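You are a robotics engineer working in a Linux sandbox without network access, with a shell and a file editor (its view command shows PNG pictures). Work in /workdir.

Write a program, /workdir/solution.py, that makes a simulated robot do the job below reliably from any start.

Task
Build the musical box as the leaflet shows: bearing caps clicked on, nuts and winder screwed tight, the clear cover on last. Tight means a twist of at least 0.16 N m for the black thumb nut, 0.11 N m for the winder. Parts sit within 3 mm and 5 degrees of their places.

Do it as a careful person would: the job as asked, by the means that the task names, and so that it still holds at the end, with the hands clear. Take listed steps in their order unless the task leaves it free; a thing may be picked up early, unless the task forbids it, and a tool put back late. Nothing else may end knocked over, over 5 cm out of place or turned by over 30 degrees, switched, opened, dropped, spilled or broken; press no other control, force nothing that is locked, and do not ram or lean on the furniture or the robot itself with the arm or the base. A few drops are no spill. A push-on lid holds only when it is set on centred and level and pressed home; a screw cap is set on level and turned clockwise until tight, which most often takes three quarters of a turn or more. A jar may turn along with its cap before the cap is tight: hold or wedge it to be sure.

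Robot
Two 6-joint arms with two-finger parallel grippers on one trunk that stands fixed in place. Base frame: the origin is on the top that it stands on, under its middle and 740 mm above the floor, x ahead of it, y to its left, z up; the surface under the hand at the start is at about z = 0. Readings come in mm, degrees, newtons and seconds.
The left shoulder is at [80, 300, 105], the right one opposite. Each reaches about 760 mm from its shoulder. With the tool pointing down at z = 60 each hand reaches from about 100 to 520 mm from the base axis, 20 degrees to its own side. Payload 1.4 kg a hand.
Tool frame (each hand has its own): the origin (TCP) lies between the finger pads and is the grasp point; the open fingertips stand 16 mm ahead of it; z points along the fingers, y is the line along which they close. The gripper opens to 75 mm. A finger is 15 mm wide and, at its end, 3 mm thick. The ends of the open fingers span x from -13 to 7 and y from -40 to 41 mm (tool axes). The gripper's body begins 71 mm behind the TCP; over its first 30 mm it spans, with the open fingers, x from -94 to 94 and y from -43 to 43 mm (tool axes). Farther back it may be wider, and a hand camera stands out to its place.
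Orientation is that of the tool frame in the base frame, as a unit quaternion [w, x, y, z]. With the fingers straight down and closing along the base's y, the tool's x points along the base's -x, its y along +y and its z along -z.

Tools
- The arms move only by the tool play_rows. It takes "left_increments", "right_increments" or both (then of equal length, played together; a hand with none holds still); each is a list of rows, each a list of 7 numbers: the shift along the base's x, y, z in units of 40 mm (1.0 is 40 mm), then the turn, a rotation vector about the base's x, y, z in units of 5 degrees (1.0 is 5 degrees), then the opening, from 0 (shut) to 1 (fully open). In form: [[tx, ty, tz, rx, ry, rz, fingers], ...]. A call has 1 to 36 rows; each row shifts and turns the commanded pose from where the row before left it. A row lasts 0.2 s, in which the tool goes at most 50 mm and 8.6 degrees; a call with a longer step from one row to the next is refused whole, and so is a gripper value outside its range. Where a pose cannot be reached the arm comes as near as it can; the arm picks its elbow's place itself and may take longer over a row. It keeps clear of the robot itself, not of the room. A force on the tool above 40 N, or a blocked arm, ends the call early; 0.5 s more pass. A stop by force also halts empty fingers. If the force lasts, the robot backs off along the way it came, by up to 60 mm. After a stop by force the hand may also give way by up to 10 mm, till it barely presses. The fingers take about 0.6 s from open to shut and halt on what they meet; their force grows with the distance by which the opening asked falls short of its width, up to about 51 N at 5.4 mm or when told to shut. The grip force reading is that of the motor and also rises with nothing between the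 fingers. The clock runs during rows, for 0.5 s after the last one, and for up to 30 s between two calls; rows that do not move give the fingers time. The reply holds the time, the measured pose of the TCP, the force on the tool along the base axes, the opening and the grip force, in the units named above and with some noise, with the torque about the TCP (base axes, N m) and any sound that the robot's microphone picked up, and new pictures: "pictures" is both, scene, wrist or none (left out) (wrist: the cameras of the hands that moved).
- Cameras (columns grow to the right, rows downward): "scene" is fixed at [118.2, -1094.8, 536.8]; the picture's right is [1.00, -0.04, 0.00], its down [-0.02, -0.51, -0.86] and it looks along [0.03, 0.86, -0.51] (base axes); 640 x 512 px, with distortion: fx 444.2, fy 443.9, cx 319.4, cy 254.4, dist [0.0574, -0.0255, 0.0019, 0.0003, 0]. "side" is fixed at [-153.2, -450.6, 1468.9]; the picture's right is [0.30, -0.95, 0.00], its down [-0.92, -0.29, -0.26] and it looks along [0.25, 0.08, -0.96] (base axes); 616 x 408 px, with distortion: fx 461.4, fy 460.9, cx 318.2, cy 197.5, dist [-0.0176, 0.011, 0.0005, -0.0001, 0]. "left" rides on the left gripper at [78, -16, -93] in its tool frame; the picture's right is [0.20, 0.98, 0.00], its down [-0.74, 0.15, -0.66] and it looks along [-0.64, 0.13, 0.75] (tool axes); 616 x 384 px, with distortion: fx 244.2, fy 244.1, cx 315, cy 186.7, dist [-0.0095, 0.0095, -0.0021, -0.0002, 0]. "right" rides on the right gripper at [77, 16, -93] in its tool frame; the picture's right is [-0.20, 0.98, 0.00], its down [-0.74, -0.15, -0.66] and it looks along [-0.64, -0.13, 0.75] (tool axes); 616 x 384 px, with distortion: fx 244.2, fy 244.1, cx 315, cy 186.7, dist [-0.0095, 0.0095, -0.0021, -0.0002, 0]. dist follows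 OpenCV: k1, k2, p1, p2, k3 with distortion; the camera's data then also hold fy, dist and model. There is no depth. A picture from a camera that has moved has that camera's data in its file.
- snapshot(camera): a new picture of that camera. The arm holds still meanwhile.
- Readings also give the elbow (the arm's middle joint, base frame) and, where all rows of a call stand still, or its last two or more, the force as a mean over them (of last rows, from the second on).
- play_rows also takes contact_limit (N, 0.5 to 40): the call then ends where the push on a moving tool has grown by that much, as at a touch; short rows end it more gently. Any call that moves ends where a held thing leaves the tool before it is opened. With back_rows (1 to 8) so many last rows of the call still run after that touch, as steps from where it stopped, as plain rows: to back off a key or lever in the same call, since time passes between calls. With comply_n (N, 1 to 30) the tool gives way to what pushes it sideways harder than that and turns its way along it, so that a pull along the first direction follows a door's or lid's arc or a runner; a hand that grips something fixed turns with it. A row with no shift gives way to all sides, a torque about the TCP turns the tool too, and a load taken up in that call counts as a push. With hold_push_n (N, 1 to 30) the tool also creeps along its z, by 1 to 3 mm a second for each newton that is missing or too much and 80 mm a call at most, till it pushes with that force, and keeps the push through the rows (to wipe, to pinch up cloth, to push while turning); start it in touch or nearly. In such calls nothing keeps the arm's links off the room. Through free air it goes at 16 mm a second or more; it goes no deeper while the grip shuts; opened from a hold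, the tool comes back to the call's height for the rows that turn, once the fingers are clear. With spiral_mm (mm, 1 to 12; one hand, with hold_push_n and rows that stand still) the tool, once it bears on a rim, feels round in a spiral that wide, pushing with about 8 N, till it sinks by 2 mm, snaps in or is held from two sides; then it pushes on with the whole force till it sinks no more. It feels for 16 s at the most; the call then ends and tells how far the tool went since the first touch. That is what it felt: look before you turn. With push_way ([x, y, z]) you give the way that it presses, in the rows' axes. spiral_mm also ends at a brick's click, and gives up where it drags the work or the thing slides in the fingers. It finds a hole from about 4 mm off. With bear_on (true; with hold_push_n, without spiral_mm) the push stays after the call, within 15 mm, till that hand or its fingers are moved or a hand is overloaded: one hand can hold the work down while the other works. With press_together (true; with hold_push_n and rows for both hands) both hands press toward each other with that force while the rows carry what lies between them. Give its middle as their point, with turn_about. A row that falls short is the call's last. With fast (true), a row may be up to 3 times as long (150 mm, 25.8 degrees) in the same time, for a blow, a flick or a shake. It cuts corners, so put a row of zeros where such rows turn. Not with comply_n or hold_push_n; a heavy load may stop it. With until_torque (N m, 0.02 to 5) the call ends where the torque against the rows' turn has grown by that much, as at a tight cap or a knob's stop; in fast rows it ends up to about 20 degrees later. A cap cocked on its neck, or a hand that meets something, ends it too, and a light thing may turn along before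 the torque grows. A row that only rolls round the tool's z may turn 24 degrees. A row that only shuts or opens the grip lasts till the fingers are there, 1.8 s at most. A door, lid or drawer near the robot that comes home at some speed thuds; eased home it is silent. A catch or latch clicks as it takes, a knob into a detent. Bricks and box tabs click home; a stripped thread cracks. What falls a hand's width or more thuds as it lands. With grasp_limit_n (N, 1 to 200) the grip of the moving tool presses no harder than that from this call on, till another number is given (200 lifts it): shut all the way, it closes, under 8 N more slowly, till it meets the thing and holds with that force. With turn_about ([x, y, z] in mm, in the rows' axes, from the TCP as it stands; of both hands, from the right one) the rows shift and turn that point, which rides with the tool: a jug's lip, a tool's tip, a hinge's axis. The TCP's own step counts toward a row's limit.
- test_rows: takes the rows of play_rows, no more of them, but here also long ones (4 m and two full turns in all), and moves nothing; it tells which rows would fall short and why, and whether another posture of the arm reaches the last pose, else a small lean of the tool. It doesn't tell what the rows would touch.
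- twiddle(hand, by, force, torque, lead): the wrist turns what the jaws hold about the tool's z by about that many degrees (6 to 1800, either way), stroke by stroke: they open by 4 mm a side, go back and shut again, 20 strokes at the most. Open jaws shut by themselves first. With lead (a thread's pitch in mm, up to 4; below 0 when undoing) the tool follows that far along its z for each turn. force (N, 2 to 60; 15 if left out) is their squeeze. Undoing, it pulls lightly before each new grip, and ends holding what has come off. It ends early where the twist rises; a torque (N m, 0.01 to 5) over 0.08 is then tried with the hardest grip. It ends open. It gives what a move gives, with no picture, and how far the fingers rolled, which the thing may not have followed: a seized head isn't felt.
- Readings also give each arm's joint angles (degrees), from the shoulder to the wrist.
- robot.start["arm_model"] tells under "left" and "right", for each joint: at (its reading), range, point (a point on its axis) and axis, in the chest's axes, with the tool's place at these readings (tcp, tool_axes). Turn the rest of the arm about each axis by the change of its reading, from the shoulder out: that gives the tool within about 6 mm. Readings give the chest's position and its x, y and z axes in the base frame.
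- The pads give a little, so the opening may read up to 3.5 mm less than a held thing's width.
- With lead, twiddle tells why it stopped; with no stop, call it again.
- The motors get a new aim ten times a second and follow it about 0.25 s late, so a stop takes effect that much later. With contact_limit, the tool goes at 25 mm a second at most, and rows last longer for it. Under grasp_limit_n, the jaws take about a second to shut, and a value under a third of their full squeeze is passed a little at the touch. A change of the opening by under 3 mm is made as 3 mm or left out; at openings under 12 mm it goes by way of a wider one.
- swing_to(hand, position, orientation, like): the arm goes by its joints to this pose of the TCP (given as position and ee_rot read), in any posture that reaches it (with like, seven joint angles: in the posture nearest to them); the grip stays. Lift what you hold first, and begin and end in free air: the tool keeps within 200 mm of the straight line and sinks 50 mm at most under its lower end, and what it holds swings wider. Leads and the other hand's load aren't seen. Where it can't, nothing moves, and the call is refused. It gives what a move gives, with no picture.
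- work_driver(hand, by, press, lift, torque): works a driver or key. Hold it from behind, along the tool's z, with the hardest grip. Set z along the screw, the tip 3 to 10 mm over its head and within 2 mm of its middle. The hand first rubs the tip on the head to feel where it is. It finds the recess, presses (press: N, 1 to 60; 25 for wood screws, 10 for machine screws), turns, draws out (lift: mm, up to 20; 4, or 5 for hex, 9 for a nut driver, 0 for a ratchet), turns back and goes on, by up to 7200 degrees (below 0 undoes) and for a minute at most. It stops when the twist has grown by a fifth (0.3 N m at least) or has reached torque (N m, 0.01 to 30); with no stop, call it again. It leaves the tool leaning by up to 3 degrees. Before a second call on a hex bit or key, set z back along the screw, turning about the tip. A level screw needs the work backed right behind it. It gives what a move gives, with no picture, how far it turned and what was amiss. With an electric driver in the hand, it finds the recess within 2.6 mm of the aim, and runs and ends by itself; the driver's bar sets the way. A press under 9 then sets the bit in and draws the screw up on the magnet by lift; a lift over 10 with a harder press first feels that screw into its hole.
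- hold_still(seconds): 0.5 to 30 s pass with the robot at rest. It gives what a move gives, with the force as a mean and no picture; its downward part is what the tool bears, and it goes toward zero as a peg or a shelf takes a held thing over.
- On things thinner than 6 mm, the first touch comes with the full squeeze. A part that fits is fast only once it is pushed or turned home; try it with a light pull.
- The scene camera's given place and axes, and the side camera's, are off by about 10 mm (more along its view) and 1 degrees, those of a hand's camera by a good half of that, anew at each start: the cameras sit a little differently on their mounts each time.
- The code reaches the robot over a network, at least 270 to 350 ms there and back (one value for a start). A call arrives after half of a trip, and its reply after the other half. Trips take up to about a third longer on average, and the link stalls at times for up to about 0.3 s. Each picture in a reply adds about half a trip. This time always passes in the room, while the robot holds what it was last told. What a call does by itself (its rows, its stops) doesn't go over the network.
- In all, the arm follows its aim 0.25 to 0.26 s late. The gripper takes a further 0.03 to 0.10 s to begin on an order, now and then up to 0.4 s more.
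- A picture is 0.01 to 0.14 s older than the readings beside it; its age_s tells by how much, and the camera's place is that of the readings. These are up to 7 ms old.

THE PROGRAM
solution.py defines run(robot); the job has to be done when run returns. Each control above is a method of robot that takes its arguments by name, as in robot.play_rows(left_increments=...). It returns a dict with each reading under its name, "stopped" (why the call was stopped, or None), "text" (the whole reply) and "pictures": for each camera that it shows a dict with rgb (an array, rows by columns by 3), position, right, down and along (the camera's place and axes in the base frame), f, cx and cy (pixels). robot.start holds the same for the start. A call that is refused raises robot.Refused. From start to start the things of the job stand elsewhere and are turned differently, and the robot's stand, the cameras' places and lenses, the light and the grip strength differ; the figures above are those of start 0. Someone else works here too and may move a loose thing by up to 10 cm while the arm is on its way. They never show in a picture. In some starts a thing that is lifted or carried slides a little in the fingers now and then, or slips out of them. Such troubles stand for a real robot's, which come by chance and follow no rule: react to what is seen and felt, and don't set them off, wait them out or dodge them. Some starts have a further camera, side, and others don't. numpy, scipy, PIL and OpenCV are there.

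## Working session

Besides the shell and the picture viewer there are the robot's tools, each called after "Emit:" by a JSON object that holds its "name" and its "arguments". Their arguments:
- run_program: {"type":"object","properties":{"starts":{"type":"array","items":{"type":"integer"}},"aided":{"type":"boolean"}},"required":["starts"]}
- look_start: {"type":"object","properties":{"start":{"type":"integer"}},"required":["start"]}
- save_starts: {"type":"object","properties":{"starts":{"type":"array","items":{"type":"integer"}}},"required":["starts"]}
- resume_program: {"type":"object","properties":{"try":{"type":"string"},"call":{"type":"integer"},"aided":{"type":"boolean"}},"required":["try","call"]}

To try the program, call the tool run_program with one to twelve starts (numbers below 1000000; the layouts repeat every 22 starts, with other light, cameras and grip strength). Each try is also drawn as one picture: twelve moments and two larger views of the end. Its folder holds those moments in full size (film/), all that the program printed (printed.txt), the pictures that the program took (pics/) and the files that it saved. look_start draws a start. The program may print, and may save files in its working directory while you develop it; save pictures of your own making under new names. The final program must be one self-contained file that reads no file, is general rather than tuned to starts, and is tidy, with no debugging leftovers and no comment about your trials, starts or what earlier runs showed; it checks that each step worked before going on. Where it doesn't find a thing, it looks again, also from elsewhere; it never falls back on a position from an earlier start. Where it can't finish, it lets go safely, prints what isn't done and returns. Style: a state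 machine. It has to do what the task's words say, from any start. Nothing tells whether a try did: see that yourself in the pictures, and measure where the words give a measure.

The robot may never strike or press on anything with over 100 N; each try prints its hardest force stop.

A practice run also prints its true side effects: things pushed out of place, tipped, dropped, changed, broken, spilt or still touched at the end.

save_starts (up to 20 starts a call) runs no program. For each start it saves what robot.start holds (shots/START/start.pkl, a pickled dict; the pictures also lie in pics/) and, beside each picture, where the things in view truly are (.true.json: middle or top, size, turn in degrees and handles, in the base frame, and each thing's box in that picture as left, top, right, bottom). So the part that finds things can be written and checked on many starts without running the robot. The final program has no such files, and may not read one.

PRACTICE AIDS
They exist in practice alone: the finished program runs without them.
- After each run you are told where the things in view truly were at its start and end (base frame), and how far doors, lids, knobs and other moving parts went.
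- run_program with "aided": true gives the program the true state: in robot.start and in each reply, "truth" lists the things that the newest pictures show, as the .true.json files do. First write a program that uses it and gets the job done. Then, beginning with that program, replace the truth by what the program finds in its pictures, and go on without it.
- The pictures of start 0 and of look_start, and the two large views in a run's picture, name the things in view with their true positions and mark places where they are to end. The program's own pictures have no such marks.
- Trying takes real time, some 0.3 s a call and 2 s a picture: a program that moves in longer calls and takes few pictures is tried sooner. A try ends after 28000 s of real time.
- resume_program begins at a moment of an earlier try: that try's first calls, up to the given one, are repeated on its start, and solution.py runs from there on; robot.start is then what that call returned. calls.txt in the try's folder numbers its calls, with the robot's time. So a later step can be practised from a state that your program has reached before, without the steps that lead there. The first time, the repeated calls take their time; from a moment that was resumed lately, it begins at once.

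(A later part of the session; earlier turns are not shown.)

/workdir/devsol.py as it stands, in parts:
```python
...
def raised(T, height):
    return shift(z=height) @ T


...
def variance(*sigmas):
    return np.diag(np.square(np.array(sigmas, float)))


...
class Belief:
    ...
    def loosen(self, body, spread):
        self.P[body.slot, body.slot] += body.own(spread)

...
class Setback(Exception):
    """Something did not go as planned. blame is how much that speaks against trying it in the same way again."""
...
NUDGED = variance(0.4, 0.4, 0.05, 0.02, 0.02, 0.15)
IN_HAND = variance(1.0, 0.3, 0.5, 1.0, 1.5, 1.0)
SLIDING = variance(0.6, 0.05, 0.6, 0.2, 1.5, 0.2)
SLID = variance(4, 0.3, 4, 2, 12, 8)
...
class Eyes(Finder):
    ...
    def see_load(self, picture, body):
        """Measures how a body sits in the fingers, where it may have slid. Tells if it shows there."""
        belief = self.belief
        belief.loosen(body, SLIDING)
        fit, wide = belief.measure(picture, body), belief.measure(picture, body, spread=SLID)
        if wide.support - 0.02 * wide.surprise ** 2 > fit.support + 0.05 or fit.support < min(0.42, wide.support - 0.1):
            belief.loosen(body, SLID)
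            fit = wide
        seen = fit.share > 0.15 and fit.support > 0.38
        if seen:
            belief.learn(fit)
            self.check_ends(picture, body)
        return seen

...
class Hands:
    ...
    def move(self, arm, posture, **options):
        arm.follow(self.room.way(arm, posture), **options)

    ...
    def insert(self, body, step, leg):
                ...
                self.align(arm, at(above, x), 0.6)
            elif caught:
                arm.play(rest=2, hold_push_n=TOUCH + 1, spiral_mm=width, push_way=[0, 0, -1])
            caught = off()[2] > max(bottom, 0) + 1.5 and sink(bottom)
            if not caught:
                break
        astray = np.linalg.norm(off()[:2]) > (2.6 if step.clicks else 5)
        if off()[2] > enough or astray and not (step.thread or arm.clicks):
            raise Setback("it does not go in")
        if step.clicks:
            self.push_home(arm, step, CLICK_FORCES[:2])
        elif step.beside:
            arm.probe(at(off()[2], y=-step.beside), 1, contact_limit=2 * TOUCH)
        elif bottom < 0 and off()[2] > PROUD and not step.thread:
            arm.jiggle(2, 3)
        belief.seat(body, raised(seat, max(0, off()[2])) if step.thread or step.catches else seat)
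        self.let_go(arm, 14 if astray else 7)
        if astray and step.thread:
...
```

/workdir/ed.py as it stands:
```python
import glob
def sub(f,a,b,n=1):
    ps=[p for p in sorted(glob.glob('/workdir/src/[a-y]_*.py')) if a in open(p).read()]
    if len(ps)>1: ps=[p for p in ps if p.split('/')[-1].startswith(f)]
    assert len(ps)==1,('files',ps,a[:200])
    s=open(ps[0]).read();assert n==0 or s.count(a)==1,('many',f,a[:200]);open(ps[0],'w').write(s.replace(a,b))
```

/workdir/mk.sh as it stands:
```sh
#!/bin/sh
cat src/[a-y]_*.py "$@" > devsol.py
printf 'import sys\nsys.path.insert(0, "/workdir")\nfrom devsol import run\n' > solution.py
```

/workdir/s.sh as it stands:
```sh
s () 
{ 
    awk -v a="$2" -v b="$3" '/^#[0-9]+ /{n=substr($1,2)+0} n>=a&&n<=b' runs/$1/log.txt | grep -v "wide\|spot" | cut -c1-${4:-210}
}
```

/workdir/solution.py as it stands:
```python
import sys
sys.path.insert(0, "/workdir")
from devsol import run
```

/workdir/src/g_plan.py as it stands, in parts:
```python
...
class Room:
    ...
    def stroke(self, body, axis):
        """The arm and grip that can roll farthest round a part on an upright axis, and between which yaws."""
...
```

```bash
cd /workdir; cat > /tmp/e2.py <<'EOF'
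from ed import sub
sub('i', '''        """Measures how a body sits in the fingers, where it may have slid. Tells if it shows there."""
''', '''        """Measures how a body sits in the fingers, where it may have slid. Tells if it shows there.

        A small thing's turn hardly shows in its outline, so that is believed only on good evidence."""
''')
sub('i', '''        if wide.support - 0.02 * wide.surprise ** 2 > fit.support + 0.05 or fit.support < min(0.42, wide.support - 0.1):
''', '''        if wide.support - fit.support > 0.05 + 0.02 * wide.surprise ** 2 + 0.25 * np.linalg.norm(wide.move[3:]) / body.shape.radius:
''')
sub('i', "SLIDING = variance(0.6, 0.05, 0.6, 0.2, 1.5, 0.2)", "SLIDING = variance(0.6, 0.05, 0.6, 0.2, 0.8, 0.2)")
sub('i', "IN_HAND = variance(1.0, 0.3, 0.5, 1.0, 1.5, 1.0)", "IN_HAND = variance(1.0, 0.3, 0.5, 1.0, 1.2, 1.0)")
sub('j', '''            raise Setback("it does not go in")
''', '''            belief.loosen(body, 2 * IN_HAND)
            raise Setback("it does not go in")
''')
EOF
PYTHONPATH=/workdir python /tmp/e2.py; . ./s.sh; s 035_start56 396 410 200; echo ....; grep -n "STOP" runs/035_start53/log.txt | grep -v "changed by\|torque" | cut -c1-330; cat runs/035_start53/printed.txt; s 035_start53 583 600 200
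```

```text
#396 t861 l n14 [  6.    1.8  -1.1  -6.1   8.4 225.2] fast=True -> p [239.8, 94.8, 86.1] F [0.7, 0.2, 1.3] M [-0.01, -0.06, 0.01] gap 20.6 59.9  
#397 t869 l n33 [  -6.    -1.8    0.6    6.1   -8.4 -225.2] until=0.08 -> p [235.3, 93.8, 87.0] F [-0.1, -0.8, 0.5] M [-0.02, 0.02, 0.01] gap 37.7 0.1  
#398 t873 l n14 [  6.    1.8  -1.2  -6.1   8.4 224.7] fast=True -> p [239.5, 94.9, 85.7] F [0.4, 0.1, 0.4] M [-0.08, -0.02, 0.03] gap 20.6 59.9  
#399 t882 l n32 [  -6.    -1.8    0.7    6.1   -8.4 -224.7] until=0.08 -> p [235.4, 94.2, 86.3] F [-0.4, -0.9, 0.9] M [0.0, 0.04, 0.03] gap 37.7 0.1  
#400 t886 l n14 [  6.    1.8  -1.2  -6.1   8.4 224.9] fast=True -> p [239.9, 94.9, 84.9] F [1.4, 0.4, 0.7] M [-0.05, 0.04, -0.01] gap 20.6 60.0  
#401 t895 l n33 [  -6.    -1.8    0.7    6.1   -8.4 -224.9] until=0.08 -> p [233.7, 92.9, 85.8] F [-0.2, 1.2, -0.7] M [-0.02, -0.03, -0.02] gap 37.7 0.0  
#402 t899 l n14 [  6.    1.8  -1.2  -6.1   8.4 224.8] fast=True -> p [239.5, 94.3, 83.6] F [0.3, 0.4, 1.6] M [-0.04, -0.03, -0.01] gap 20.6 60.0  
#403 t906 l n33 [  -6.    -1.8    0.7    6.1   -8.4 -224.8] until=0.08 -> p [234.2, 93.4, 84.9] F [0.2, 0.7, 0.5] M [-0.03, -0.03, 0.03] gap 37.7 0.0  
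#404 t910 l n14 [  6.    1.8  -1.2  -6.1   8.4 225.1] fast=True -> p [239.3, 94.0, 83.4] F [-0.6, -0.6, 3.1] M [0.08, 0.02, -0.03] gap 20.6 60.2  
#405 t920 l n33 [  -6.    -1.9    0.7    6.1   -8.4 -225.1] until=0.08 -> p [235.8, 93.1, 84.6] F [0.1, 0.4, 0.4] M [0.02, -0.02, -0.02] gap 37.7 0.2  
#406 t924 l n14 [  6.    1.8  -1.1  -6.1   8.4 225.2] fast=True -> p [252.2, 103.5, 81.6] F [3.9, 6.3, 5.0] M [-0.03, 0.03, -0.07] gap 0.0 45.2  
!! SETBACK the fingers did not close on it @ screw < screw
== RECOVER nut  [call 406, setbacks 1, cpu 138, rss 356]
#407 t926 l n5 [ 0.1  0.5 30.   0.  -0.   0. ]  -> p [239.9, 96.3, 112.0] F [0.2, 0.3, -0.4] M [-0.01, -0.01, -0.01] gap 0.0 44.7  
== VERIFY nut  [call 407, setbacks 1, cpu 138, rss 356]
#408 t926 r n1 [0. 0. 0. 0. 0. 0.] pictu=wrist -> p [174.9, -461.5, 171.6] F [0.3, 0.1, -0.4] M [-0.02, -0.01, 0.03] gap 28.1 0.0  
    meas base sup 0.00 share 0.00 surp 0.0 [] [0. 0. 0. 0. 0. 0.]
    insp [0. 0. 0. 0. 0. 0.] [(0.0, 0.0, 0.0)]
#410 t931 l n15 [   9.4  -19.    10.     2.3   -9.1 -104.7] pictu=wrist -> p [249.4, 75.1, 122.8] F [-0.3, 1.3, -1.0] M [-0.03, -0.03, 0.04] gap 0.0 45.2  
    meas base sup 0.63 share 0.41 surp 3.8 [] [-2.02 -1.56  0.21  0.08  0.13 -0.22]
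    insp [ 0.31  0.02  0.82  0.32 -0.74  0.85] [(0.0, 0.0, 0.0), (0.71, np.float64(0.68), 0.93)]
    JUDGE SCREW [-0.3  -0.08  0.56] misfit [0.31 0.56 0.8 ]
== SCREW nut  [call 410, setbacks 1, cpu 139, rss 356]
....
218:#135 t262 l n16 [  0.1  -0.2 -29.6   0.    0.    0. ] conta=37 -> p [299.1, 205.9, 88.3] F [0.4, 2.6, 13.4] M [0.04, 0.09, -0.04] gap 13.9 0.0 STOP row 9 (left hand): the force on the tool passed its limit at 45 N (the readings stops so far: 1, the hardest at 45 N
585:#356 t660 l n2 [0. 0. 0. 0. 0. 0.] hold_=6.0 spira=4 push_=[0, 0, -1] -> p [236.9, 163.1, 87.9] F [-1.1, 0.2, 0.2] M [0.0, -0.02, 0.04] gap 21.4 54.9 STOP row 2 (left hand): it sank and bears again, or is held from two sides; the comm the left tool went since the first touch: [2.2, 0.6, -5.3] | stops so far: 1, the hardest a
777:#490 t1079 l n2 [0. 0. 0. 0. 0. 0.] hold_=6.0 spira=4 push_=[0, 0, -1] -> p [249.8, 227.5, 57.7] F [0.5, -0.6, 1.4] M [0.04, -0.01, 0.01] gap 33.6 54.6 STOP row 2 (left hand): it sank and bears again, or is held from two sides; the comm the left tool went since the first touch: [0.5, 0.9, -21.5] | stops so far: 1, the hardes
847:#527 t1150 l n2 [0. 0. 0. 0. 0. 0.] hold_=6.0 spira=4 push_=[0, 0, -1] -> p [248.4, 227.4, 88.8] F [-0.3, -1.5, 0.0] M [0.07, -0.05, -0.07] gap 30.7 54.8 STOP row 2 (left hand): it sank and bears again, or is held from two sides; the comm the left tool went since the first touch: [2.2, 0.1, -5.8] | stops so far: 1, the harde
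setback at call 591 grasp wheel no free way for the arm
The musical box is built.
#583 test 31 left hand would fall short: row 27, 28, 29, 30 (row 27: the arm would meet the other arm; short by 10.0 mm and 4.0 degrees; another posture of the arm reaches the last pose)
#584 test 27 left hand would fall short: row 25, 26, 27 (row 25: the arm would meet the other arm; short by 35.0 mm and 8.0 degrees; another posture of the arm reaches the last pose)
#585 test 35 left hand would fall short: row 33, 34, 35 (row 33: the arm would meet the other arm; short by 46.0 mm and 2.0 degrees; another posture of the arm reaches the last pose)
#586 test 30 left hand would fall short: row 27, 28, 29, 30 (row 27: the arm would meet the other arm; short by 23.0 mm and 7.0 degrees; another posture of the arm reaches the last pose)
#587 test 30 left hand would fall short: row 27, 28, 29, 30 (row 27: the arm would meet the other arm; short by 17.0 mm and 1.0 degrees; another posture of the arm reaches the last pose)
#588 test 29 left hand would fall short: row 28, 29 (row 28: the arm would meet the other arm; short by 32.0 mm and 1.0 degrees; another posture of the arm reaches the last pose)
#589 test 36 left hand would fall short: row 33, 34, 35, 36 (row 33: the arm would meet the other arm; short by 11.0 mm and 1.0 degrees; another posture of the arm reaches the last pose)
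#590 test 24 left hand would fall short: row 22, 23 (row 22: the arm would meet the other arm; short by 45.0 mm and 5.0 degrees; another posture of the arm reaches the last pose)
#591 test 30 left hand would fall short: row 26, 27, 28, 29, 30 (row 26: the arm would meet the other arm; short by 4.0 mm and 1.0 degrees; another posture of the arm reaches the last pose)
!! SETBACK no free way for the arm @ way < move < travel < take < grasp
== RECOVER wheel  [call 591, setbacks 1, cpu 165, rss 357]
== LOCATE wheel  [call 591, setbacks 1, cpu 165, rss 357]
== PLAN wheel  [call 591, setbacks 1, cpu 165, rss 357]
#592 test 27 left hand would fall short: row 21, 22, 23, 24, 25, 26, 27 (row 21: the arm would meet the robot's body; short by 4.0 mm and 0.0 degrees; no clear posture reaches the last pose from here;
#593 test 27 left hand would fall short: row 22, 23, 24, 25, 26, 27 (row 22: the arm would meet the robot's body; short by 44.0 mm and 6.0 degrees; no clear posture reaches the last pose from here; it
#594 test 24 right hand would fall short: row 23 (row 23: the arm would meet the robot's body; short by 18.0 mm and 4.0 degrees; no clear posture reaches the last pose from here)
#595 test 27 left hand would fall short: row 22, 23, 24, 25, 26, 27 (row 22: the arm would meet the robot's body; short by 44.0 mm and 8.0 degrees; no clear posture reaches the last pose from here; it
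#596 test 25 right hand would fall short: row 24, 25 (row 24: the arm would meet the robot's body; short by 20.0 mm and 4.0 degrees; no clear posture reaches the last pose from here)
#597 test 29 left hand would fall short: row 22, 23, 24, 25, 26, 27, 28, 29 (row 22: the arm would meet the robot's body; short by 7.0 mm and 2.0 degrees; no clear posture reaches the last pose from h
#598 test 26 right hand would fall short: row 25, 26 (row 25: the arm would meet the robot's body; short by 20.0 mm and 5.0 degrees; no clear posture reaches the last pose from here)
#599 test 29 right hand would fall short: row 21, 28, 29 (row 21: the arm would meet the robot's body; short by 22.0 mm and 6.0 degrees; no clear posture reaches the last pose from here)
#600 test 27 left hand would fall short: row 21, 22, 23, 24, 25, 26, 27 (row 21: the arm would meet the robot's body; short by 8.0 mm and 0.0 degrees; no clear posture reaches the last pose from here)
```

```bash
cd /workdir; cat > /tmp/scr.py <<'EOF'
import glob,re,numpy as np
np.set_printoptions(precision=1,suppress=True,linewidth=190)
for f in sorted(glob.glob('/workdir/runs/03[45]*/log.txt')):
    run=f.split('/')[-2];on=False
    for l in open(f):
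        if l.startswith('== '):
            if on and len(zs)>3: print(run[:3],run[9:],hand,'z0 %.1f'%zs[0],'back',np.array(zs[1:])-zs[0],'maxF %.0f'%mf)
            on=l.startswith('== SCREW nut');zs=[];mf=0;last=None
        elif on:
            m=re.match(r'#\d+ t\d+ (\w) n(\d+) \[(.*?)\] (.*?) -> p \[(.*?)\] F \[(.*?)\]',l)
            if m:
                z=float(m.group(5).split(',')[2]);hand=m.group(1)
                if 'until' in m.group(4) and not zs: zs.append(last)
                if 'fast' in m.group(4): zs.append(z);mf=max(mf,np.linalg.norm(np.array(m.group(6).split(','),float)))
                last=z
EOF
python /tmp/scr.py
```

```text
034 44 r z0 89.6 back [-0.7 -1.3 -1.5 -1.7 -1.8 -2.7 -2.4 -3.  -2.8 -6.5 -5.7] maxF 2
034 44 r z0 88.4 back [-0.6 -1.  -1.3 -1.2 -1.9 -1.7 -2.2 -2.4 -2.5 -4.6 -4.9] maxF 2
034 47 l z0 88.6 back [-1.2 -1.7 -2.7 -3.5 -3.4 -4.6 -5.3 -6.3 -7.2 -5.2 -4.3] maxF 2
034 47 l z0 87.9 back [-0.3 -1.6 -2.8 -3.2 -3.6 -5.3 -5.7 -5.6 -6.3 -3.9 -3.  -3.2 -4.1] maxF 3
034 48 l z0 89.7 back [ 0.  -0.2 -1.2 -1.4 -2.  -3.  -3.1 -3.6 -4.1 -4.8 -3.7] maxF 2
034 48 l z0 90.9 back [-0.3 -1.7 -1.4 -1.7 -1.4 -2.  -2.4 -2.2 -2.4 -7.3 -3.9] maxF 3
034 49 r z0 89.5 back [-2.8 -3.3 -4.2 -4.8 -5.9 -6.2 -7.5 -8.  -8.7 -6.4 -7. ] maxF 2
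034 49 r z0 87.0 back [-0.4 -1.3 -1.3 -2.5 -2.7 -3.8 -4.2 -4.7 -5.8 -4.2 -4.1] maxF 3
034 50 l z0 85.1 back [-0.4 -0.4 -1.5 -1.7 -2.7 -2.9 -3.9 -4.2 -5.5 -3.9 -3.2] maxF 3
034 50 l z0 87.4 back [-1.8 -2.1 -2.6 -3.7 -3.9 -4.8 -4.7 -4.9 -5.6 -5.8 -4.3] maxF 3
034 51 r z0 88.3 back [-0.1 -0.2 -0.4 -1.9 -2.5 -3.8 -4.4 -5.1 -5.9 -4.7 -4.8] maxF 2
034 51 r z0 88.5 back [ 0.7  0.3 -1.  -1.2 -2.  -2.9 -3.8 -3.9 -5.4 -4.4 -4.6] maxF 2
034 89 l z0 87.8 back [ 1.3  0.6  0.6  0.1 -0.1 -1.1 -0.4 -0.7 -1.4 -2.1 -3.3] maxF 3
034 89 l z0 91.3 back [-2.7 -2.6 -3.3 -3.5 -4.9 -4.6 -6.1 -5.7 -6.8 -6.2 -6.1] maxF 2
035 52 r z0 89.9 back [-2.2 -2.5 -2.8 -3.5 -4.1 -4.1 -4.7 -5.8 -5.3 -6.7 -5.5] maxF 2
035 52 r z0 88.7 back [-0.2 -0.6 -1.5 -1.2 -2.3 -2.4 -3.2 -2.7 -3.7 -5.5 -5.2] maxF 2
035 53 l z0 90.0 back [-0.3 -0.1 -0.6 -0.5 -0.1 -0.5 -0.2 -1.3 -0.7 -3.7 -4.8] maxF 2
035 53 l z0 88.6 back [ 0.4  0.2  0.6  0.6  1.6  0.2  1.4  0.7  1.3 -3.9 -4.7] maxF 2
035 56 l z0 89.5 back [-0.1 -0.6 -1.4 -1.2 -1.8 -1.8 -3.1 -3.9 -3.6 -4.5 -5.1] maxF 3
035 56 l z0 90.3 back [-1.5 -2.2 -2.9 -4.2 -4.6 -5.4 -6.7 -6.9 -8.7] maxF 9
035 58 r z0 94.8 back [ 0.3 -0.4 -1.1 -1.3 -1.6 -2.7 -3.1 -4.3 -4.4 -4.  -3.9] maxF 2
035 58 r z0 95.9 back [-1.7 -1.  -2.3 -2.4 -2.7 -3.6 -4.1 -4.6 -4.6 -6.7 -7.5] maxF 2
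035 62 l z0 86.8 back [-2.9 -4.4 -4.2 -3.7 -4.  -4.4 -4.8 -6.  -5.9 -6.3 -6.1] maxF 2
035 62 l z0 87.6 back [-2.6 -2.2 -2.9 -2.8 -3.9 -4.2 -4.7 -4.8 -4.6 -5.5 -5.2] maxF 2
035 72 l z0 85.3 back [-0.2 -1.4 -1.4 -2.  -2.8 -2.7 -3.4 -4.4 -4.5 -4.1 -4.5] maxF 2
035 72 l z0 84.0 back [ 1.1  0.   0.2 -0.4 -1.7 -1.5 -1.8 -2.9 -3.3 -1.1 -3.1] maxF 2
035 90 l z0 89.5 back [-2.4 -2.9 -2.8 -3.  -3.6 -3.9 -4.1 -3.9 -4.  -6.1 -5.5] maxF 2
035 90 l z0 90.7 back [-0.3  0.7 -0.9 -0.4 -1.9 -1.2 -2.  -2.1 -1.6 -5.6 -5.8] maxF 3
```

```bash
cd /workdir; cat > /tmp/e3.py <<'EOF'
from ed import sub
sub('j', "        origin, stops = None, 0\n", "        origin, stops, drift = None, 0, 0.0\n")
sub('j', "height = max(-0.5, height - (yaw", "height = max(0.5, height - (yaw")
sub('j', "origin=None if stopped else stroke[-1], then=0", "origin=None if stopped else raised(stroke[-1], 0.7 * drift), then=0")
sub('j', "            origin = back[-1]\n", "            origin, drift = back[-1], (arm.reading - back[-1])[2, 3]\n")
EOF
PYTHONPATH=/workdir python /tmp/e3.py; . ./s.sh; s 035_start53 110 140 200
```

```text
#110 t213 l n2 [ 0.6 -1.  -9.8  0.1  0.2  1. ] pictu=wrist -> p [238.5, -42.3, 46.7] F [0.6, -1.0, 0.1] M [0.01, -0.01, -0.01] gap 41.2 0.1  
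    meas cap sup 0.52 share 0.84 surp 2.1 [0.77 1.   1.  ] [ 0.37  0.38 -0.02  0.45 -0.27 -0.12]
#111 t215 l n6 [  0.1  -0.3 -20.6   0.5   0.5   0. ] conta=5.0 -> p [238.7, -43.9, 26.4] F [0.1, -0.1, 0.2] M [0.0, 0.02, 0.01] gap 41.2 0.0  
#112 t217 l n1 [0. 0. 0. 0. 0. 0.]  -> p [238.6, -43.7, 26.1] F [-0.5, -1.0, 2.0] M [0.02, 0.0, 0.02] gap 26.0 55.0  
#113 t218 l n4 [ 0.1  0.4 30.  -0.  -0.   0. ] pictu=wrist -> p [237.5, -43.9, 54.6] F [0.0, -0.5, -0.3] M [0.01, -0.02, 0.0] gap 26.0 55.0  
    meas cap sup 0.58 share 0.58 surp 1.8 [0.55 0.97 0.97] [ 0.23 -0.75  0.78  1.75 -0.76 -0.39]
== PLAN cap  [call 113, setbacks 0, cpu 80, rss 357]
   leg INSERT left * last part at [241.91 -33.01  28.78] cpu 0.0
== INSERT cap  [call 113, setbacks 0, cpu 80, rss 357]
#118 t224 l n16 [ 61.6 253.   48.9 -10.4  10.9 100.5] pictu=wrist -> p [298.5, 209.2, 103.3] F [0.2, -0.3, -0.1] M [0.01, 0.01, -0.02] gap 26.0 55.3  
      off [-0.76  2.52 26.83] tilt 0.4
    meas cap sup 0.67 share 0.64 surp 0.9 [0.19 0.18 0.01] [ 0.06 -0.07  0.68  0.43 -0.19 -0.12]
    meas base sup 0.69 share 0.36 surp 1.7 [] [ 0.13 -0.42  1.3  -0.05 -0.07  0.07]
#119 t226 l n3 [ 0.8 -1.1 -9.6 -0.4  0.5  0.4] conta=8.0 pictu=wrist -> p [299.8, 208.8, 94.2] F [-0.1, -0.3, 1.0] M [0.07, -0.01, -0.01] gap 26.0 55.7  
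      off [ 0.41  2.28 17.63] tilt 0.3
    meas cap sup 0.66 share 0.65 surp 0.5 [0.19 1.   0.  ] [ 0.01 -0.04  0.26  0.16 -0.1  -0.12]
    meas base sup 0.68 share 0.35 surp 2.6 [] [0.42 0.44 0.32 0.03 0.07 0.06]
#120 t229 l n7 [ -0.1  -1.2 -10.7  -0.3  -0.   -0. ] conta=6.0 -> p [299.9, 207.4, 84.6] F [0.3, 0.3, 0.0] M [-0.01, 0.03, 0.02] gap 26.0 54.5  
      off [0.27 0.45 8.18] tilt 0.1
#121 t231 l n6 [  0.   -0.  -11.2   0.    0.    0. ] conta=6.0 -> p [299.7, 206.2, 78.7] F [-1.0, -1.6, -2.6] M [0.09, -0.19, -0.03] gap 26.0 54.9 STOP row 5 (left hand): the force on the tool changed
      off [ 0.05 -0.95  2.32] tilt 0.4
#122 t232 l n2 [0. 0. 0. 0. 0. 0.]  -> p [300.1, 206.4, 79.1] F [0.8, -0.8, -0.6] M [-0.02, -0.02, -0.03] gap 33.0 0.1  
#123 t234 l n4 [-0.1  0.1 30.   0.  -0.   0. ] pictu=wrist -> p [300.1, 206.7, 107.9] F [-1.1, 0.1, -1.2] M [0.0, -0.01, 0.01] gap 33.0 0.1  
== VERIFY cap  [call 123, setbacks 0, cpu 81, rss 357]
    meas base sup 0.71 share 0.33 surp 1.5 [] [-0.29 -0.29  0.7  -0.12  0.07  0.03]
    insp [-0.07 -0.88  2.55  1.34  0.69 -0.26] [(0.69, np.float64(0.4), 0.74)]
#126 t239 l n18 [   4.6  -12.5   13.8   17.3  -29.  -117.3] pictu=wrist -> p [305.1, 195.5, 122.5] F [0.4, 0.8, 0.8] M [0.0, 0.0, 0.03] gap 33.0 0.0  
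    meas base sup 0.65 share 0.54 surp 1.5 [] [ 0.41 -0.33 -0.12 -0.21  0.12 -0.  ]
    insp [-0.24 -0.14  0.56  0.46  3.16 -0.27] [(0.69, np.float64(0.41), 0.73), (0.74, np.float64(0.68), 0.68)]
#128 t244 l n12 [-13.5  -4.3  -1.8  -0.3   0.7 -80.3] pictu=wrist -> p [291.3, 189.9, 120.8] F [-0.6, -1.2, 0.2] M [0.01, 0.01, 0.0] gap 33.0 0.1  
    meas base sup 0.63 share 0.45 surp 1.7 [] [-0.62 -0.78 -0.16 -0.12 -0.06  0.13]
    insp [-0.5  -0.34  1.06 -0.17  3.03 -0.14] [(0.7, np.float64(0.41), 0.71), (0.74, np.float64(0.69), 0.68), (0.67, np.float64(0.54), 0.62)]
    JUDGE PRESS [-0.5  -0.34  1.06] misfit [0.6  1.06 3.04]
== PRESS cap  [call 128, setbacks 0, cpu 83, rss 357]
#130 t251 l n27 [  8.2  16.6  -3.1  19.5  24.7 198.7] pictu=wrist -> p [298.6, 206.5, 117.7] F [0.0, 0.6, 0.2] M [-0.01, -0.01, 0.01] gap 14.1 0.1  
    meas base sup 0.69 share 0.34 surp 1.8 [] [ 0.51 -0.05  1.19 -0.17 -0.02  0.02]
#131 t253 l n3 [  1.   -0.2 -20.2  -0.   -0.   -0. ]  -> p [300.3, 206.0, 98.9] F [0.0, -0.6, 0.2] M [0.03, 0.02, -0.02] gap 14.1 0.0  
#132 t255 l n9 [ -0.7   0.2 -15.6  -0.   -0.   -0.1] conta=5.0 -> p [300.2, 205.9, 89.3] F [0.7, 0.6, 0.1] M [0.03, 0.02, -0.01] gap 14.1 0.0 STOP row 7 (left hand): the force on the tool changed by a
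#133 t257 l n11 [  0.   -0.1 -18.   -0.    0.    0. ] conta=14 -> p [299.8, 205.5, 89.2] F [-0.2, 0.3, 0.0] M [-0.03, -0.03, 0.0] gap 14.1 0.1 STOP row 4 (left hand): the force on the tool changed by 
#134 t259 l n13 [  0.1  -0.1 -23.5   0.    0.    0. ] conta=25 -> p [299.4, 205.7, 88.6] F [-0.5, 2.3, 11.6] M [0.06, 0.08, -0.05] gap 14.1 0.1 STOP row 7 (left hand): the force on the tool changed by
#135 t262 l n16 [  0.1  -0.2 -29.6   0.    0.    0. ] conta=37 -> p [299.1, 205.9, 88.3] F [0.4, 2.6, 13.4] M [0.04, 0.09, -0.04] gap 13.9 0.0 STOP row 9 (left hand): the force on the tool passed its 
#136 t263 l n4 [-0.1  0.2 30.   0.  -0.   0. ] pictu=wrist -> p [296.4, 207.4, 115.4] F [0.3, -0.9, -1.0] M [0.02, 0.0, -0.02] gap 14.1 0.1  stops so far: 1, the hardest at 45 N
== VERIFY cap  [call 136, setbacks 0, cpu 83, rss 357]
    meas base sup 0.69 share 0.34 surp 1.7 [] [-0.42 -0.51  0.86 -0.12  0.04 -0.08]
    insp [ 0.12 -0.81  2.67  1.38 -0.73 -0.38] [(0.68, np.float64(0.39), 0.78)]
#138 t268 l n17 [   8.3  -13.2    6.4    8.2  -24.  -119.2] pictu=wrist -> p [305.8, 194.4, 123.2] F [-0.2, 0.5, -1.3] M [0.0, -0.03, -0.05] gap 14.1 0.3  stops so far: 1, the hardest at 45 N
    meas base sup 0.67 share 0.55 surp 1.8 [] [ 0.19 -1.32 -0.08 -0.2  -0.   -0.07]
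    insp [-0.45 -0.73  1.34 -0.6   1.66 -1.14] [(0.66, np.float64(0.4), 0.8), (0.74, np.float64(0.67), 0.7)]
    JUDGE NEXT_STEP [-0.45 -0.73  1.34] misfit [0.86 1.34 2.1 ]
== NEXT_STEP cap  [call 138, setbacks 0, cpu 84, rss 357]
== LOCATE cap  [call 138, setbacks 0, cpu 84, rss 357]
== PLAN cap  [call 138, setbacks 0, cpu 84, rss 357]
   leg GRASP right 11 [ 162.91 -125.25    5.  ] part at [ 470.06 -157.33    4.95] cpu 1.5
== GRASP cap  [call 140, setbacks 0, cpu 86, rss 357]
```

```bash
cd /workdir; ./mk.sh devhook.py; sed -n 1,12p mock.py | cut -c1-200; ls shots | tr '\n' ' '; (OMP_NUM_THREADS=1 timeout 550 python mock.py 21 8 0 > /tmp/m1.log 2>&1 & OMP_NUM_THREADS=1 timeout 550 python mock.py 13 3 2 > /tmp/m2.log 2>&1; wait); cut -c1-220 /tmp/m1.log | tail -40; cut -c1-220 /tmp/m2.log | tail -40
```

```text
# kinematic mock: catches plain errors and checks the clearance along all ways
import sys,os,pickle,numpy as np
os.chdir('/workdir');sys.path.insert(0,'/workdir');os.environ['MODS']='abc'
exec(open('hz.py').read());_tp,_tb=true_parts,true_base
from devsol import *
DEV['mock']=1
class Mock:
    Refused=RuntimeError
    def __init__(m,s):
        m.start=pickle.load(open(f'/workdir/shots/{s}/start.pkl','rb'));m.r=dict(m.start);m.T={};m.turned=0;m.worst={}
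        for h in('left','right'):
            w,x,y,z=m.r[h+'_ee_rot'];m.T[h]=pose(Rotation.from_quat([x,y,z,w]).as_matrix(),m.r[h+'_position'])
0 1 10 11 12 13 14 15 16 17 18 19 2 20 21 22 23 24 25 26 27 28 29 3 30 31 32 33 34 35 36 37 38 39 4 5 6 7 8 9 The musical box is built.
21 calls 443 t 736 cpu 59 tight {189: -3, 208: -2, 217: -2, 313: -9, 401: -4, 418: -6} tests 150
The musical box is built.
8 calls 451 t 785 cpu 79 tight {218: -3, 235: -2, 242: -2, 335: -9, 413: -4, 429: -6} tests 152
The musical box is built.
0 calls 425 t 730 cpu 58 tight {193: -3, 210: -2, 217: -2, 309: -9, 386: -4, 402: -6} tests 141
The musical box is built.
13 calls 532 t 876 cpu 67 tight {217: -3, 254: -2, 261: -2, 388: -9, 488: -4, 508: -6} tests 180
The musical box is built.
3 calls 486 t 828 cpu 55 tight {213: -3, 252: -2, 260: -2, 377: -9, 447: -4, 463: -6} tests 146
The musical box is built.
2 calls 519 t 805 cpu 88 tight {225: -3, 245: -2, 254: -2, 353: -9, 447: -4, 497: -6} tests 205
```

```bash
cd /workdir; echo '{}' > dev.json; ./mk.sh devhook.py
```

```text
(no output)
```

Emit:
{"name": "run_program", "arguments": {"starts": [87,57,84,75,54,55,59,60]}}

```text
start 87: the program ran to its end; ended at 1369 s after 587 calls; force stops 0; side effects: none; picture: runs/036_start87/film.png
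truly, at the start (base frame, mm): pinned cylinder middle [22.0, -117.0, 18.0], turned 161.0 degrees; steel comb middle [369.0, -171.0, 17.0], turned -118.0 degrees; copper clamp bar middle [423.0, -200.0, 16.0], turned -118.0 degrees; spring barrel middle [264.0, -316.0, 11.0], turned -108.0 degrees; governor wheel middle [200.0, -243.0, 9.0], turned 55.0 degrees; air brake middle [226.0, -190.0, 12.0], turned 159.0 degrees; clear cover middle [386.0, 83.0, 50.0], turned -92.0 degrees; bearing cap middle [349.0, -291.0, 5.0], turned -123.0 degrees; bearing cap middle [197.0, -318.0, 5.0], turned 36.0 degrees; black thumb nut middle [234.0, -100.0, 7.0], turned 109.0 degrees; black thumb nut middle [324.0, -351.0, 7.0], turned -48.0 degrees; winder middle [182.0, -107.0, 6.0], turned 170.0 degrees; key block middle [362.0, 388.0, 29.0], turned -90.0 degrees; comb rest middle [386.0, -181.0, 7.0], turned -118.0 degrees; musical box leaflet middle [569.0, -110.0, 133.0], turned -90.0 degrees; black piano key middle [308.0, 535.0, 15.0], turned -180.0 degrees
truly, at the end (base frame, mm): pinned cylinder middle [247.0, 86.0, 58.0], turned -90.0 degrees; steel comb middle [204.0, 85.0, 56.0], turned -90.0 degrees; copper clamp bar middle [188.0, 84.0, 61.0], turned -90.0 degrees; spring barrel middle [201.0, 180.0, 45.0], turned -39.0 degrees; governor wheel middle [247.0, -2.0, 43.0], turned 84.0 degrees; air brake middle [203.0, -2.0, 49.0], turned -90.0 degrees; clear cover middle [225.0, 91.0, 74.0], turned -90.0 degrees; bearing cap middle [247.0, 23.0, 64.0], turned -90.0 degrees; bearing cap middle [247.0, 152.0, 64.0], turned -89.0 degrees; black thumb nut middle [189.0, 53.0, 69.0], turned -65.0 degrees; black thumb nut middle [189.0, 117.0, 69.0], turned 123.0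 degrees; winder middle [201.0, 180.0, 71.0], turned -124.0 degrees; key block middle [362.0, 388.0, 29.0], turned -90.0 degrees; front strip middle [353.0, 560.0, 12.0], turned -90.0 degrees; fall board middle [397.0, 560.0, 15.0], turned -90.0 degrees; cylinder rest middle [84.0, -138.0, 7.0], turned -120.0 degrees
setback at call 87 grasp cap it is not where it was
setback at call 439 grasp winder it is not where it was
The musical box is built.

start 57: the program ran to its end; ended at 1486 s after 664 calls; force stops 0; side effects: none; picture: runs/036_start57/film.png
truly, at the start (base frame, mm): pinned cylinder middle [89.0, -110.0, 15.0], turned 24.0 degrees; steel comb middle [325.0, -100.0, 17.0], turned -90.0 degrees; copper clamp bar middle [386.0, -100.0, 16.0], turned -90.0 degrees; spring barrel middle [339.0, -221.0, 11.0], turned 82.0 degrees; governor wheel middle [95.0, 62.0, 9.0], turned -27.0 degrees; air brake middle [438.0, -109.0, 12.0], turned -40.0 degrees; clear cover middle [398.0, 140.0, 50.0], turned -90.0 degrees; bearing cap middle [263.0, -174.0, 5.0], turned -18.0 degrees; bearing cap middle [412.0, -19.0, 5.0], turned 10.0 degrees; black thumb nut middle [137.0, -233.0, 7.0], turned -54.0 degrees; black thumb nut middle [282.0, -277.0, 7.0], turned -20.0 degrees; winder middle [249.0, -103.0, 6.0], turned -54.0 degrees; key block middle [362.0, 438.0, 29.0], turned -90.0 degrees; comb rest middle [345.0, -100.0, 7.0], turned -90.0 degrees; musical box base middle [225.0, 140.0, 37.0], turned -90.0 degrees; musical box leaflet middle [569.0, -60.0, 133.0], turned -90.0 degrees
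truly, at the end (base frame, mm): pinned cylinder middle [247.0, 136.0, 58.0], turned -90.0 degrees; steel comb middle [204.0, 135.0, 56.0], turned -90.0 degrees; copper clamp bar middle [189.0, 136.0, 61.0], turned 90.0 degrees; spring barrel middle [202.0, 230.0, 45.0], turned -11.0 degrees; governor wheel middle [246.0, 48.0, 43.0], turned -72.0 degrees; air brake middle [203.0, 49.0, 49.0], turned 90.0 degrees; clear cover middle [225.0, 140.0, 74.0], turned -91.0 degrees; bearing cap middle [247.0, 73.0, 64.0], turned 91.0 degrees; bearing cap middle [247.0, 202.0, 64.0], turned 89.0 degrees; black thumb nut middle [189.0, 103.0, 69.0], turned 145.0 degrees; black thumb nut middle [189.0, 167.0, 69.0], turned 164.0 degrees; winder middle [202.0, 230.0, 71.0], turned -96.0 degrees; musical box base middle [225.0, 140.0, 37.0], turned -90.0 degrees; cylinder rest middle [178.0, -99.0, 7.0], turned -86.0 degrees; comb rest middle [345.0, -100.0, 7.0], turned -90.0 degrees
The musical box is built.

start 84: the program ran to its end; ended at 1288 s after 562 calls; force stops 0; side effects: none; picture: runs/036_start84/film.png
truly, at the start (base frame, mm): pinned cylinder middle [104.0, 11.0, 20.0], turned -82.0 degrees; steel comb middle [405.0, -125.0, 17.0], turned -67.0 degrees; copper clamp bar middle [461.0, -101.0, 16.0], turned -67.0 degrees; spring barrel middle [251.0, -94.0, 11.0], turned 41.0 degrees; governor wheel middle [135.0, -119.0, 9.0], turned 167.0 degrees; air brake middle [382.0, -261.0, 12.0], turned 106.0 degrees; clear cover middle [443.0, 163.0, 50.0], turned -92.0 degrees; bearing cap middle [323.0, -27.0, 5.0], turned 43.0 degrees; bearing cap middle [314.0, -243.0, 5.0], turned -136.0 degrees; black thumb nut middle [222.0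, -207.0, 7.0], turned -178.0 degrees; black thumb nut middle [292.0, -156.0, 7.0], turned -139.0 degrees; winder middle [420.0, 0.0, 6.0], turned -17.0 degrees; key block middle [412.0, 438.0, 29.0], turned -90.0 degrees; comb rest middle [423.0, -117.0, 7.0], turned -67.0 degrees; key block middle [255.0, 438.0, 29.0], turned -90.0 degrees; musical box base middle [275.0, 140.0, 37.0], turned -90.0 degrees
truly, at the end (base frame, mm): pinned cylinder middle [296.0, 136.0, 58.0], turned -90.0 degrees; steel comb middle [253.0, 136.0, 56.0], turned -90.0 degrees; copper clamp bar middle [238.0, 136.0, 61.0], turned -90.0 degrees; spring barrel middle [250.0, 231.0, 45.0], turned 113.0 degrees; governor wheel middle [297.0, 49.0, 43.0], turned 153.0 degrees; air brake middle [252.0, 49.0, 49.0], turned -91.0 degrees; clear cover middle [275.0, 141.0, 74.0], turned -90.0 degrees; bearing cap middle [296.0, 202.0, 64.0], turned 90.0 degrees; bearing cap middle [296.0, 73.0, 64.0], turned -91.0 degrees; black thumb nut middle [238.0, 168.0, 69.0], turned 102.0 degrees; black thumb nut middle [238.0, 104.0, 69.0], turned -109.0 degrees; winder middle [250.0, 231.0, 71.0], turned -166.0 degrees; key block middle [255.0, 438.0, 29.0], turned -90.0 degrees; black piano key middle [190.0, 585.0, 15.0], turned -180.0 degrees; black piano key middle [232.0, 585.0, 15.0], turned -180.0 degrees; black piano key middle [274.0, 585.0, 15.0], turned -180.0 degrees
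The musical box is built.

start 75: the program ran to its end; ended at 1844 s after 1365 calls; force stops 0; side effects: none; picture: runs/036_start75/film.png
truly, at the start (base frame, mm): pinned cylinder middle [243.0, -31.0, 16.0], turned 3.0 degrees; steel comb middle [364.0, -110.0, 17.0], turned -87.0 degrees; copper clamp bar middle [425.0, -107.0, 16.0], turned -87.0 degrees; spring barrel middle [248.0, -221.0, 11.0], turned 67.0 degrees; governor wheel middle [7.0, -177.0, 9.0], turned 134.0 degrees; air brake middle [324.0, -272.0, 12.0], turned -44.0 degrees; clear cover middle [448.0, 140.0, 50.0], turned -90.0 degrees; bearing cap middle [472.0, -172.0, 5.0], turned -40.0 degrees; bearing cap middle [147.0, 26.0, 5.0], turned -161.0 degrees; black thumb nut middle [385.0, -270.0, 7.0], turned 46.0 degrees; black thumb nut middle [91.0, -6.0, 7.0], turned 103.0 degrees; winder middle [341.0, -215.0, 6.0], turned 121.0 degrees; key block middle [412.0, 438.0, 29.0], turned -90.0 degrees; key block middle [255.0, 438.0, 29.0], turned -90.0 degrees; comb rest middle [384.0, -109.0, 7.0], turned -87.0 degrees; musical box base middle [275.0, 140.0, 37.0], turned -90.0 degrees
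truly, at the end (base frame, mm): pinned cylinder middle [297.0, 137.0, 58.0], turned -90.0 degrees; steel comb middle [253.0, 136.0, 56.0], turned -90.0 degrees; copper clamp bar middle [238.0, 136.0, 61.0], turned -91.0 degrees; spring barrel middle [251.0, 231.0, 45.0], turned 50.0 degrees; governor wheel middle [295.0, 48.0, 43.0], turned 64.0 degrees; air brake middle [252.0, 48.0, 49.0], turned 88.0 degrees; clear cover middle [275.0, 140.0, 74.0], turned -91.0 degrees; bearing cap middle [296.0, 73.0, 64.0], turned 90.0 degrees; bearing cap middle [297.0, 202.0, 64.0], turned -90.0 degrees; black thumb nut middle [239.0, 168.0, 69.0], turned -122.0 degrees; black thumb nut middle [238.0, 104.0, 69.0], turned 171.0 degrees; winder middle [251.0, 231.0, 71.0], turned 85.0 degrees; key block middle [255.0, 438.0, 29.0], turned -90.0 degrees; black piano key middle [190.0, 585.0, 15.0], turned -180.0 degrees; black piano key middle [232.0, 585.0, 15.0], turned -180.0 degrees; black piano key middle [274.0, 585.0, 15.0], turned -180.0 degrees
setback at call 138 grasp cap the fingers met something on their way down
setback at call 177 grasp cap it is not where it was
setback at call 194 grasp cap it is not where it was
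setback at call 211 grasp cap it is not where it was
setback at call 651 grasp wheel no free way for the arm
setback at call 879 grasp wheel the arm fell short
setback at call 956 grasp wheel no free way for the arm
setback at call 1009 grasp wheel no free way for the arm
setback at call 1009 slide wheel no hand can pick it up
setback at call 1069 grasp wheel no free way for the arm
The musical box is built.

start 54: the program ran to its end; ended at 1174 s after 493 calls; force stops 0; side effects: none; picture: runs/036_start54/film.png
truly, at the start (base frame, mm): pinned cylinder middle [88.0, -112.0, 20.0], turned -88.0 degrees; steel comb middle [375.0, -150.0, 17.0], turned -90.0 degrees; copper clamp bar middle [436.0, -150.0, 16.0], turned -90.0 degrees; spring barrel middle [247.0, -197.0, 11.0], turned -47.0 degrees; governor wheel middle [397.0, -313.0, 9.0], turned -94.0 degrees; air brake middle [229.0, -85.0, 12.0], turned -150.0 degrees; clear cover middle [437.0, 92.0, 50.0], turned -89.0 degrees; bearing cap middle [160.0, -75.0, 5.0], turned -69.0 degrees; bearing cap middle [305.0, -295.0, 5.0], turned -65.0 degrees; black thumb nut middle [438.0, -67.0, 7.0], turned -155.0 degrees; black thumb nut middle [368.0, -370.0, 7.0], turned 76.0 degrees; winder middle [249.0, -270.0, 6.0], turned -49.0 degrees; key block middle [412.0, 388.0, 29.0], turned -90.0 degrees; comb rest middle [395.0, -150.0, 7.0], turned -90.0 degrees; key block middle [255.0, 388.0, 29.0], turned -90.0 degrees; black piano key middle [358.0, 535.0, 15.0], turned -180.0 degrees
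truly, at the end (base frame, mm): pinned cylinder middle [296.0, 86.0, 58.0], turned -90.0 degrees; steel comb middle [253.0, 85.0, 56.0], turned -90.0 degrees; copper clamp bar middle [238.0, 85.0, 61.0], turned -90.0 degrees; spring barrel middle [251.0, 180.0, 45.0], turned 176.0 degrees; governor wheel middle [296.0, -2.0, 43.0], turned -151.0 degrees; air brake middle [252.0, -2.0, 49.0], turned -90.0 degrees; clear cover middle [274.0, 90.0, 74.0], turned -90.0 degrees; bearing cap middle [297.0, 151.0, 64.0], turned 89.0 degrees; bearing cap middle [296.0, 22.0, 64.0], turned -90.0 degrees; black thumb nut middle [239.0, 117.0, 69.0], turned -139.0 degrees; black thumb nut middle [239.0, 53.0, 69.0], turned -123.0 degrees; winder middle [251.0, 180.0, 71.0], turned -65.0 degrees; black piano key middle [190.0, 535.0, 15.0], turned -180.0 degrees; black piano key middle [232.0, 535.0, 15.0], turned -180.0 degrees; key block middle [255.0, 388.0, 29.0], turned -90.0 degrees; black piano key middle [274.0, 535.0, 15.0], turned -180.0 degrees
The musical box is built.

start 55: the program ran to its end; ended at 1350 s after 563 calls; force stops 0; side effects: none; picture: runs/036_start55/film.png
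truly, at the start (base frame, mm): pinned cylinder middle [88.0, -144.0, 19.0], turned -33.0 degrees; steel comb middle [375.0, -200.0, 17.0], turned -90.0 degrees; copper clamp bar middle [436.0, -200.0, 16.0], turned -90.0 degrees; spring barrel middle [263.0, -266.0, 11.0], turned 69.0 degrees; governor wheel middle [261.0, -176.0, 9.0], turned -65.0 degrees; air brake middle [413.0, -365.0, 12.0], turned 147.0 degrees; clear cover middle [444.0, 51.0, 50.0], turned -90.0 degrees; bearing cap middle [211.0, -332.0, 5.0], turned -137.0 degrees; bearing cap middle [389.0, -99.0, 5.0], turned 0.0 degrees; black thumb nut middle [359.0, -309.0, 7.0], turned -70.0 degrees; black thumb nut middle [295.0, -322.0, 7.0], turned -178.0 degrees; winder middle [465.0, -117.0, 6.0], turned 148.0 degrees; key block middle [412.0, 338.0, 29.0], turned -90.0 degrees; comb rest middle [395.0, -200.0, 7.0], turned -90.0 degrees; key block middle [255.0, 338.0, 29.0], turned -90.0 degrees; black piano key middle [358.0, 485.0, 15.0], turned -180.0 degrees
truly, at the end (base frame, mm): pinned cylinder middle [296.0, 36.0, 58.0], turned -90.0 degrees; steel comb middle [253.0, 36.0, 56.0], turned -89.0 degrees; copper clamp bar middle [239.0, 36.0, 61.0], turned -90.0 degrees; spring barrel middle [250.0, 131.0, 45.0], turned -50.0 degrees; governor wheel middle [296.0, -51.0, 43.0], turned -125.0 degrees; air brake middle [252.0, -52.0, 49.0], turned -90.0 degrees; clear cover middle [274.0, 41.0, 74.0], turned -90.0 degrees; bearing cap middle [295.0, 102.0, 64.0], turned -90.0 degrees; bearing cap middle [296.0, -27.0, 64.0], turned -90.0 degrees; black thumb nut middle [238.0, 3.0, 69.0], turned -38.0 degrees; black thumb nut middle [238.0, 67.0, 69.0], turned -128.0 degrees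; winder middle [249.0, 130.0, 71.0], turned -35.0 degrees; black piano key middle [190.0, 485.0, 15.0], turned -180.0 degrees; black piano key middle [232.0, 485.0, 15.0], turned -180.0 degrees; black piano key middle [274.0, 485.0, 15.0], turned -180.0 degrees; black piano key middle [316.0, 485.0, 15.0], turned -180.0 degrees
setback at call 55 grasp cylinder the arm fell short
The musical box is built.

start 59: the program ran to its end; ended at 1440 s after 733 calls; force stops 0; side effects: none; picture: runs/036_start59/film.png
truly, at the start (base frame, mm): pinned cylinder middle [31.0, -103.0, 15.0], turned 16.0 degrees; steel comb middle [373.0, -101.0, 17.0], turned -93.0 degrees; copper clamp bar middle [434.0, -105.0, 16.0], turned -93.0 degrees; spring barrel middle [425.0, -241.0, 11.0], turned 5.0 degrees; governor wheel middle [283.0, -257.0, 9.0], turned 151.0 degrees; air brake middle [286.0, -62.0, 12.0], turned 150.0 degrees; clear cover middle [443.0, 127.0, 50.0], turned -89.0 degrees; bearing cap middle [475.0, -168.0, 5.0], turned -179.0 degrees; bearing cap middle [71.0, -171.0, 5.0], turned 177.0 degrees; black thumb nut middle [179.0, -191.0, 7.0], turned 122.0 degrees; black thumb nut middle [398.0, -303.0, 7.0], turned -132.0 degrees; winder middle [310.0, -198.0, 6.0], turned -43.0 degrees; key block middle [412.0, 438.0, 29.0], turned -90.0 degrees; key block middle [255.0, 438.0, 29.0], turned -90.0 degrees; musical box base middle [275.0, 140.0, 37.0], turned -90.0 degrees; comb rest middle [393.0, -102.0, 7.0], turned -93.0 degrees
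truly, at the end (base frame, mm): pinned cylinder middle [297.0, 137.0, 58.0], turned -90.0 degrees; steel comb middle [254.0, 136.0, 56.0], turned -90.0 degrees; copper clamp bar middle [239.0, 136.0, 61.0], turned -90.0 degrees; spring barrel middle [251.0, 230.0, 45.0], turned -98.0 degrees; governor wheel middle [297.0, 48.0, 43.0], turned 134.0 degrees; air brake middle [253.0, 49.0, 49.0], turned 90.0 degrees; clear cover middle [276.0, 141.0, 74.0], turned -90.0 degrees; bearing cap middle [297.0, 202.0, 64.0], turned 90.0 degrees; bearing cap middle [297.0, 73.0, 64.0], turned -91.0 degrees; black thumb nut middle [239.0, 167.0, 69.0], turned -84.0 degrees; black thumb nut middle [239.0, 103.0, 69.0], turned -69.0 degrees; winder middle [251.0, 230.0, 71.0], turned -95.0 degrees; key block middle [255.0, 438.0, 29.0], turned -90.0 degrees; black piano key middle [190.0, 585.0, 15.0], turned -180.0 degrees; black piano key middle [232.0, 585.0, 15.0], turned -180.0 degrees; black piano key middle [274.0, 585.0, 15.0], turned -180.0 degrees
setback at call 81 grasp cap the arm was stopped on its way
setback at call 96 grasp cap the arm fell short
setback at call 145 grasp cap no free way for the arm
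setback at call 224 grasp cap it is not where it was
setback at call 282 grasp cap no free way for the arm
The musical box is built.

start 60: the program ran to its end; ended at 1316 s after 603 calls; force stops 0; side effects: none; picture: runs/036_start60/film.png
truly, at the start (base frame, mm): pinned cylinder middle [118.0, -32.0, 20.0], turned -77.0 degrees; steel comb middle [383.0, -122.0, 17.0], turned -91.0 degrees; copper clamp bar middle [443.0, -124.0, 16.0], turned -91.0 degrees; spring barrel middle [215.0, -160.0, 11.0], turned -122.0 degrees; governor wheel middle [242.0, -41.0, 9.0], turned 117.0 degrees; air brake middle [328.0, -285.0, 12.0], turned -26.0 degrees; clear cover middle [448.0, 140.0, 50.0], turned -90.0 degrees; bearing cap middle [419.0, -262.0, 5.0], turned 175.0 degrees; bearing cap middle [432.0, -13.0, 5.0], turned 4.0 degrees; black thumb nut middle [290.0, -188.0, 7.0], turned -150.0 degrees; black thumb nut middle [200.0, -242.0, 7.0], turned -83.0 degrees; winder middle [50.0, -156.0, 6.0], turned 122.0 degrees; key block middle [412.0, 438.0, 29.0], turned -90.0 degrees; comb rest middle [402.0, -123.0, 7.0], turned -91.0 degrees; key block middle [255.0, 438.0, 29.0], turned -90.0 degrees; musical box base middle [275.0, 140.0, 37.0], turned -90.0 degrees
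truly, at the end (base frame, mm): pinned cylinder middle [296.0, 136.0, 58.0], turned -90.0 degrees; steel comb middle [252.0, 135.0, 56.0], turned -90.0 degrees; copper clamp bar middle [236.0, 135.0, 61.0], turned -90.0 degrees; spring barrel middle [250.0, 231.0, 45.0], turned 159.0 degrees; governor wheel middle [295.0, 48.0, 43.0], turned -14.0 degrees; air brake middle [251.0, 48.0, 49.0], turned 89.0 degrees; clear cover middle [274.0, 139.0, 74.0], turned -90.0 degrees; bearing cap middle [295.0, 202.0, 64.0], turned 89.0 degrees; bearing cap middle [295.0, 73.0, 64.0], turned 89.0 degrees; black thumb nut middle [237.0, 103.0, 69.0], turned 94.0 degrees; black thumb nut middle [237.0, 167.0, 69.0], turned 163.0 degrees; winder middle [250.0, 230.0, 71.0], turned -143.0 degrees; key block middle [255.0, 438.0, 29.0], turned -90.0 degrees; black piano key middle [190.0, 585.0, 15.0], turned -180.0 degrees; black piano key middle [232.0, 585.0, 15.0], turned -180.0 degrees; black piano key middle [274.0, 585.0, 15.0], turned -180.0 degrees
The musical box is built.
```

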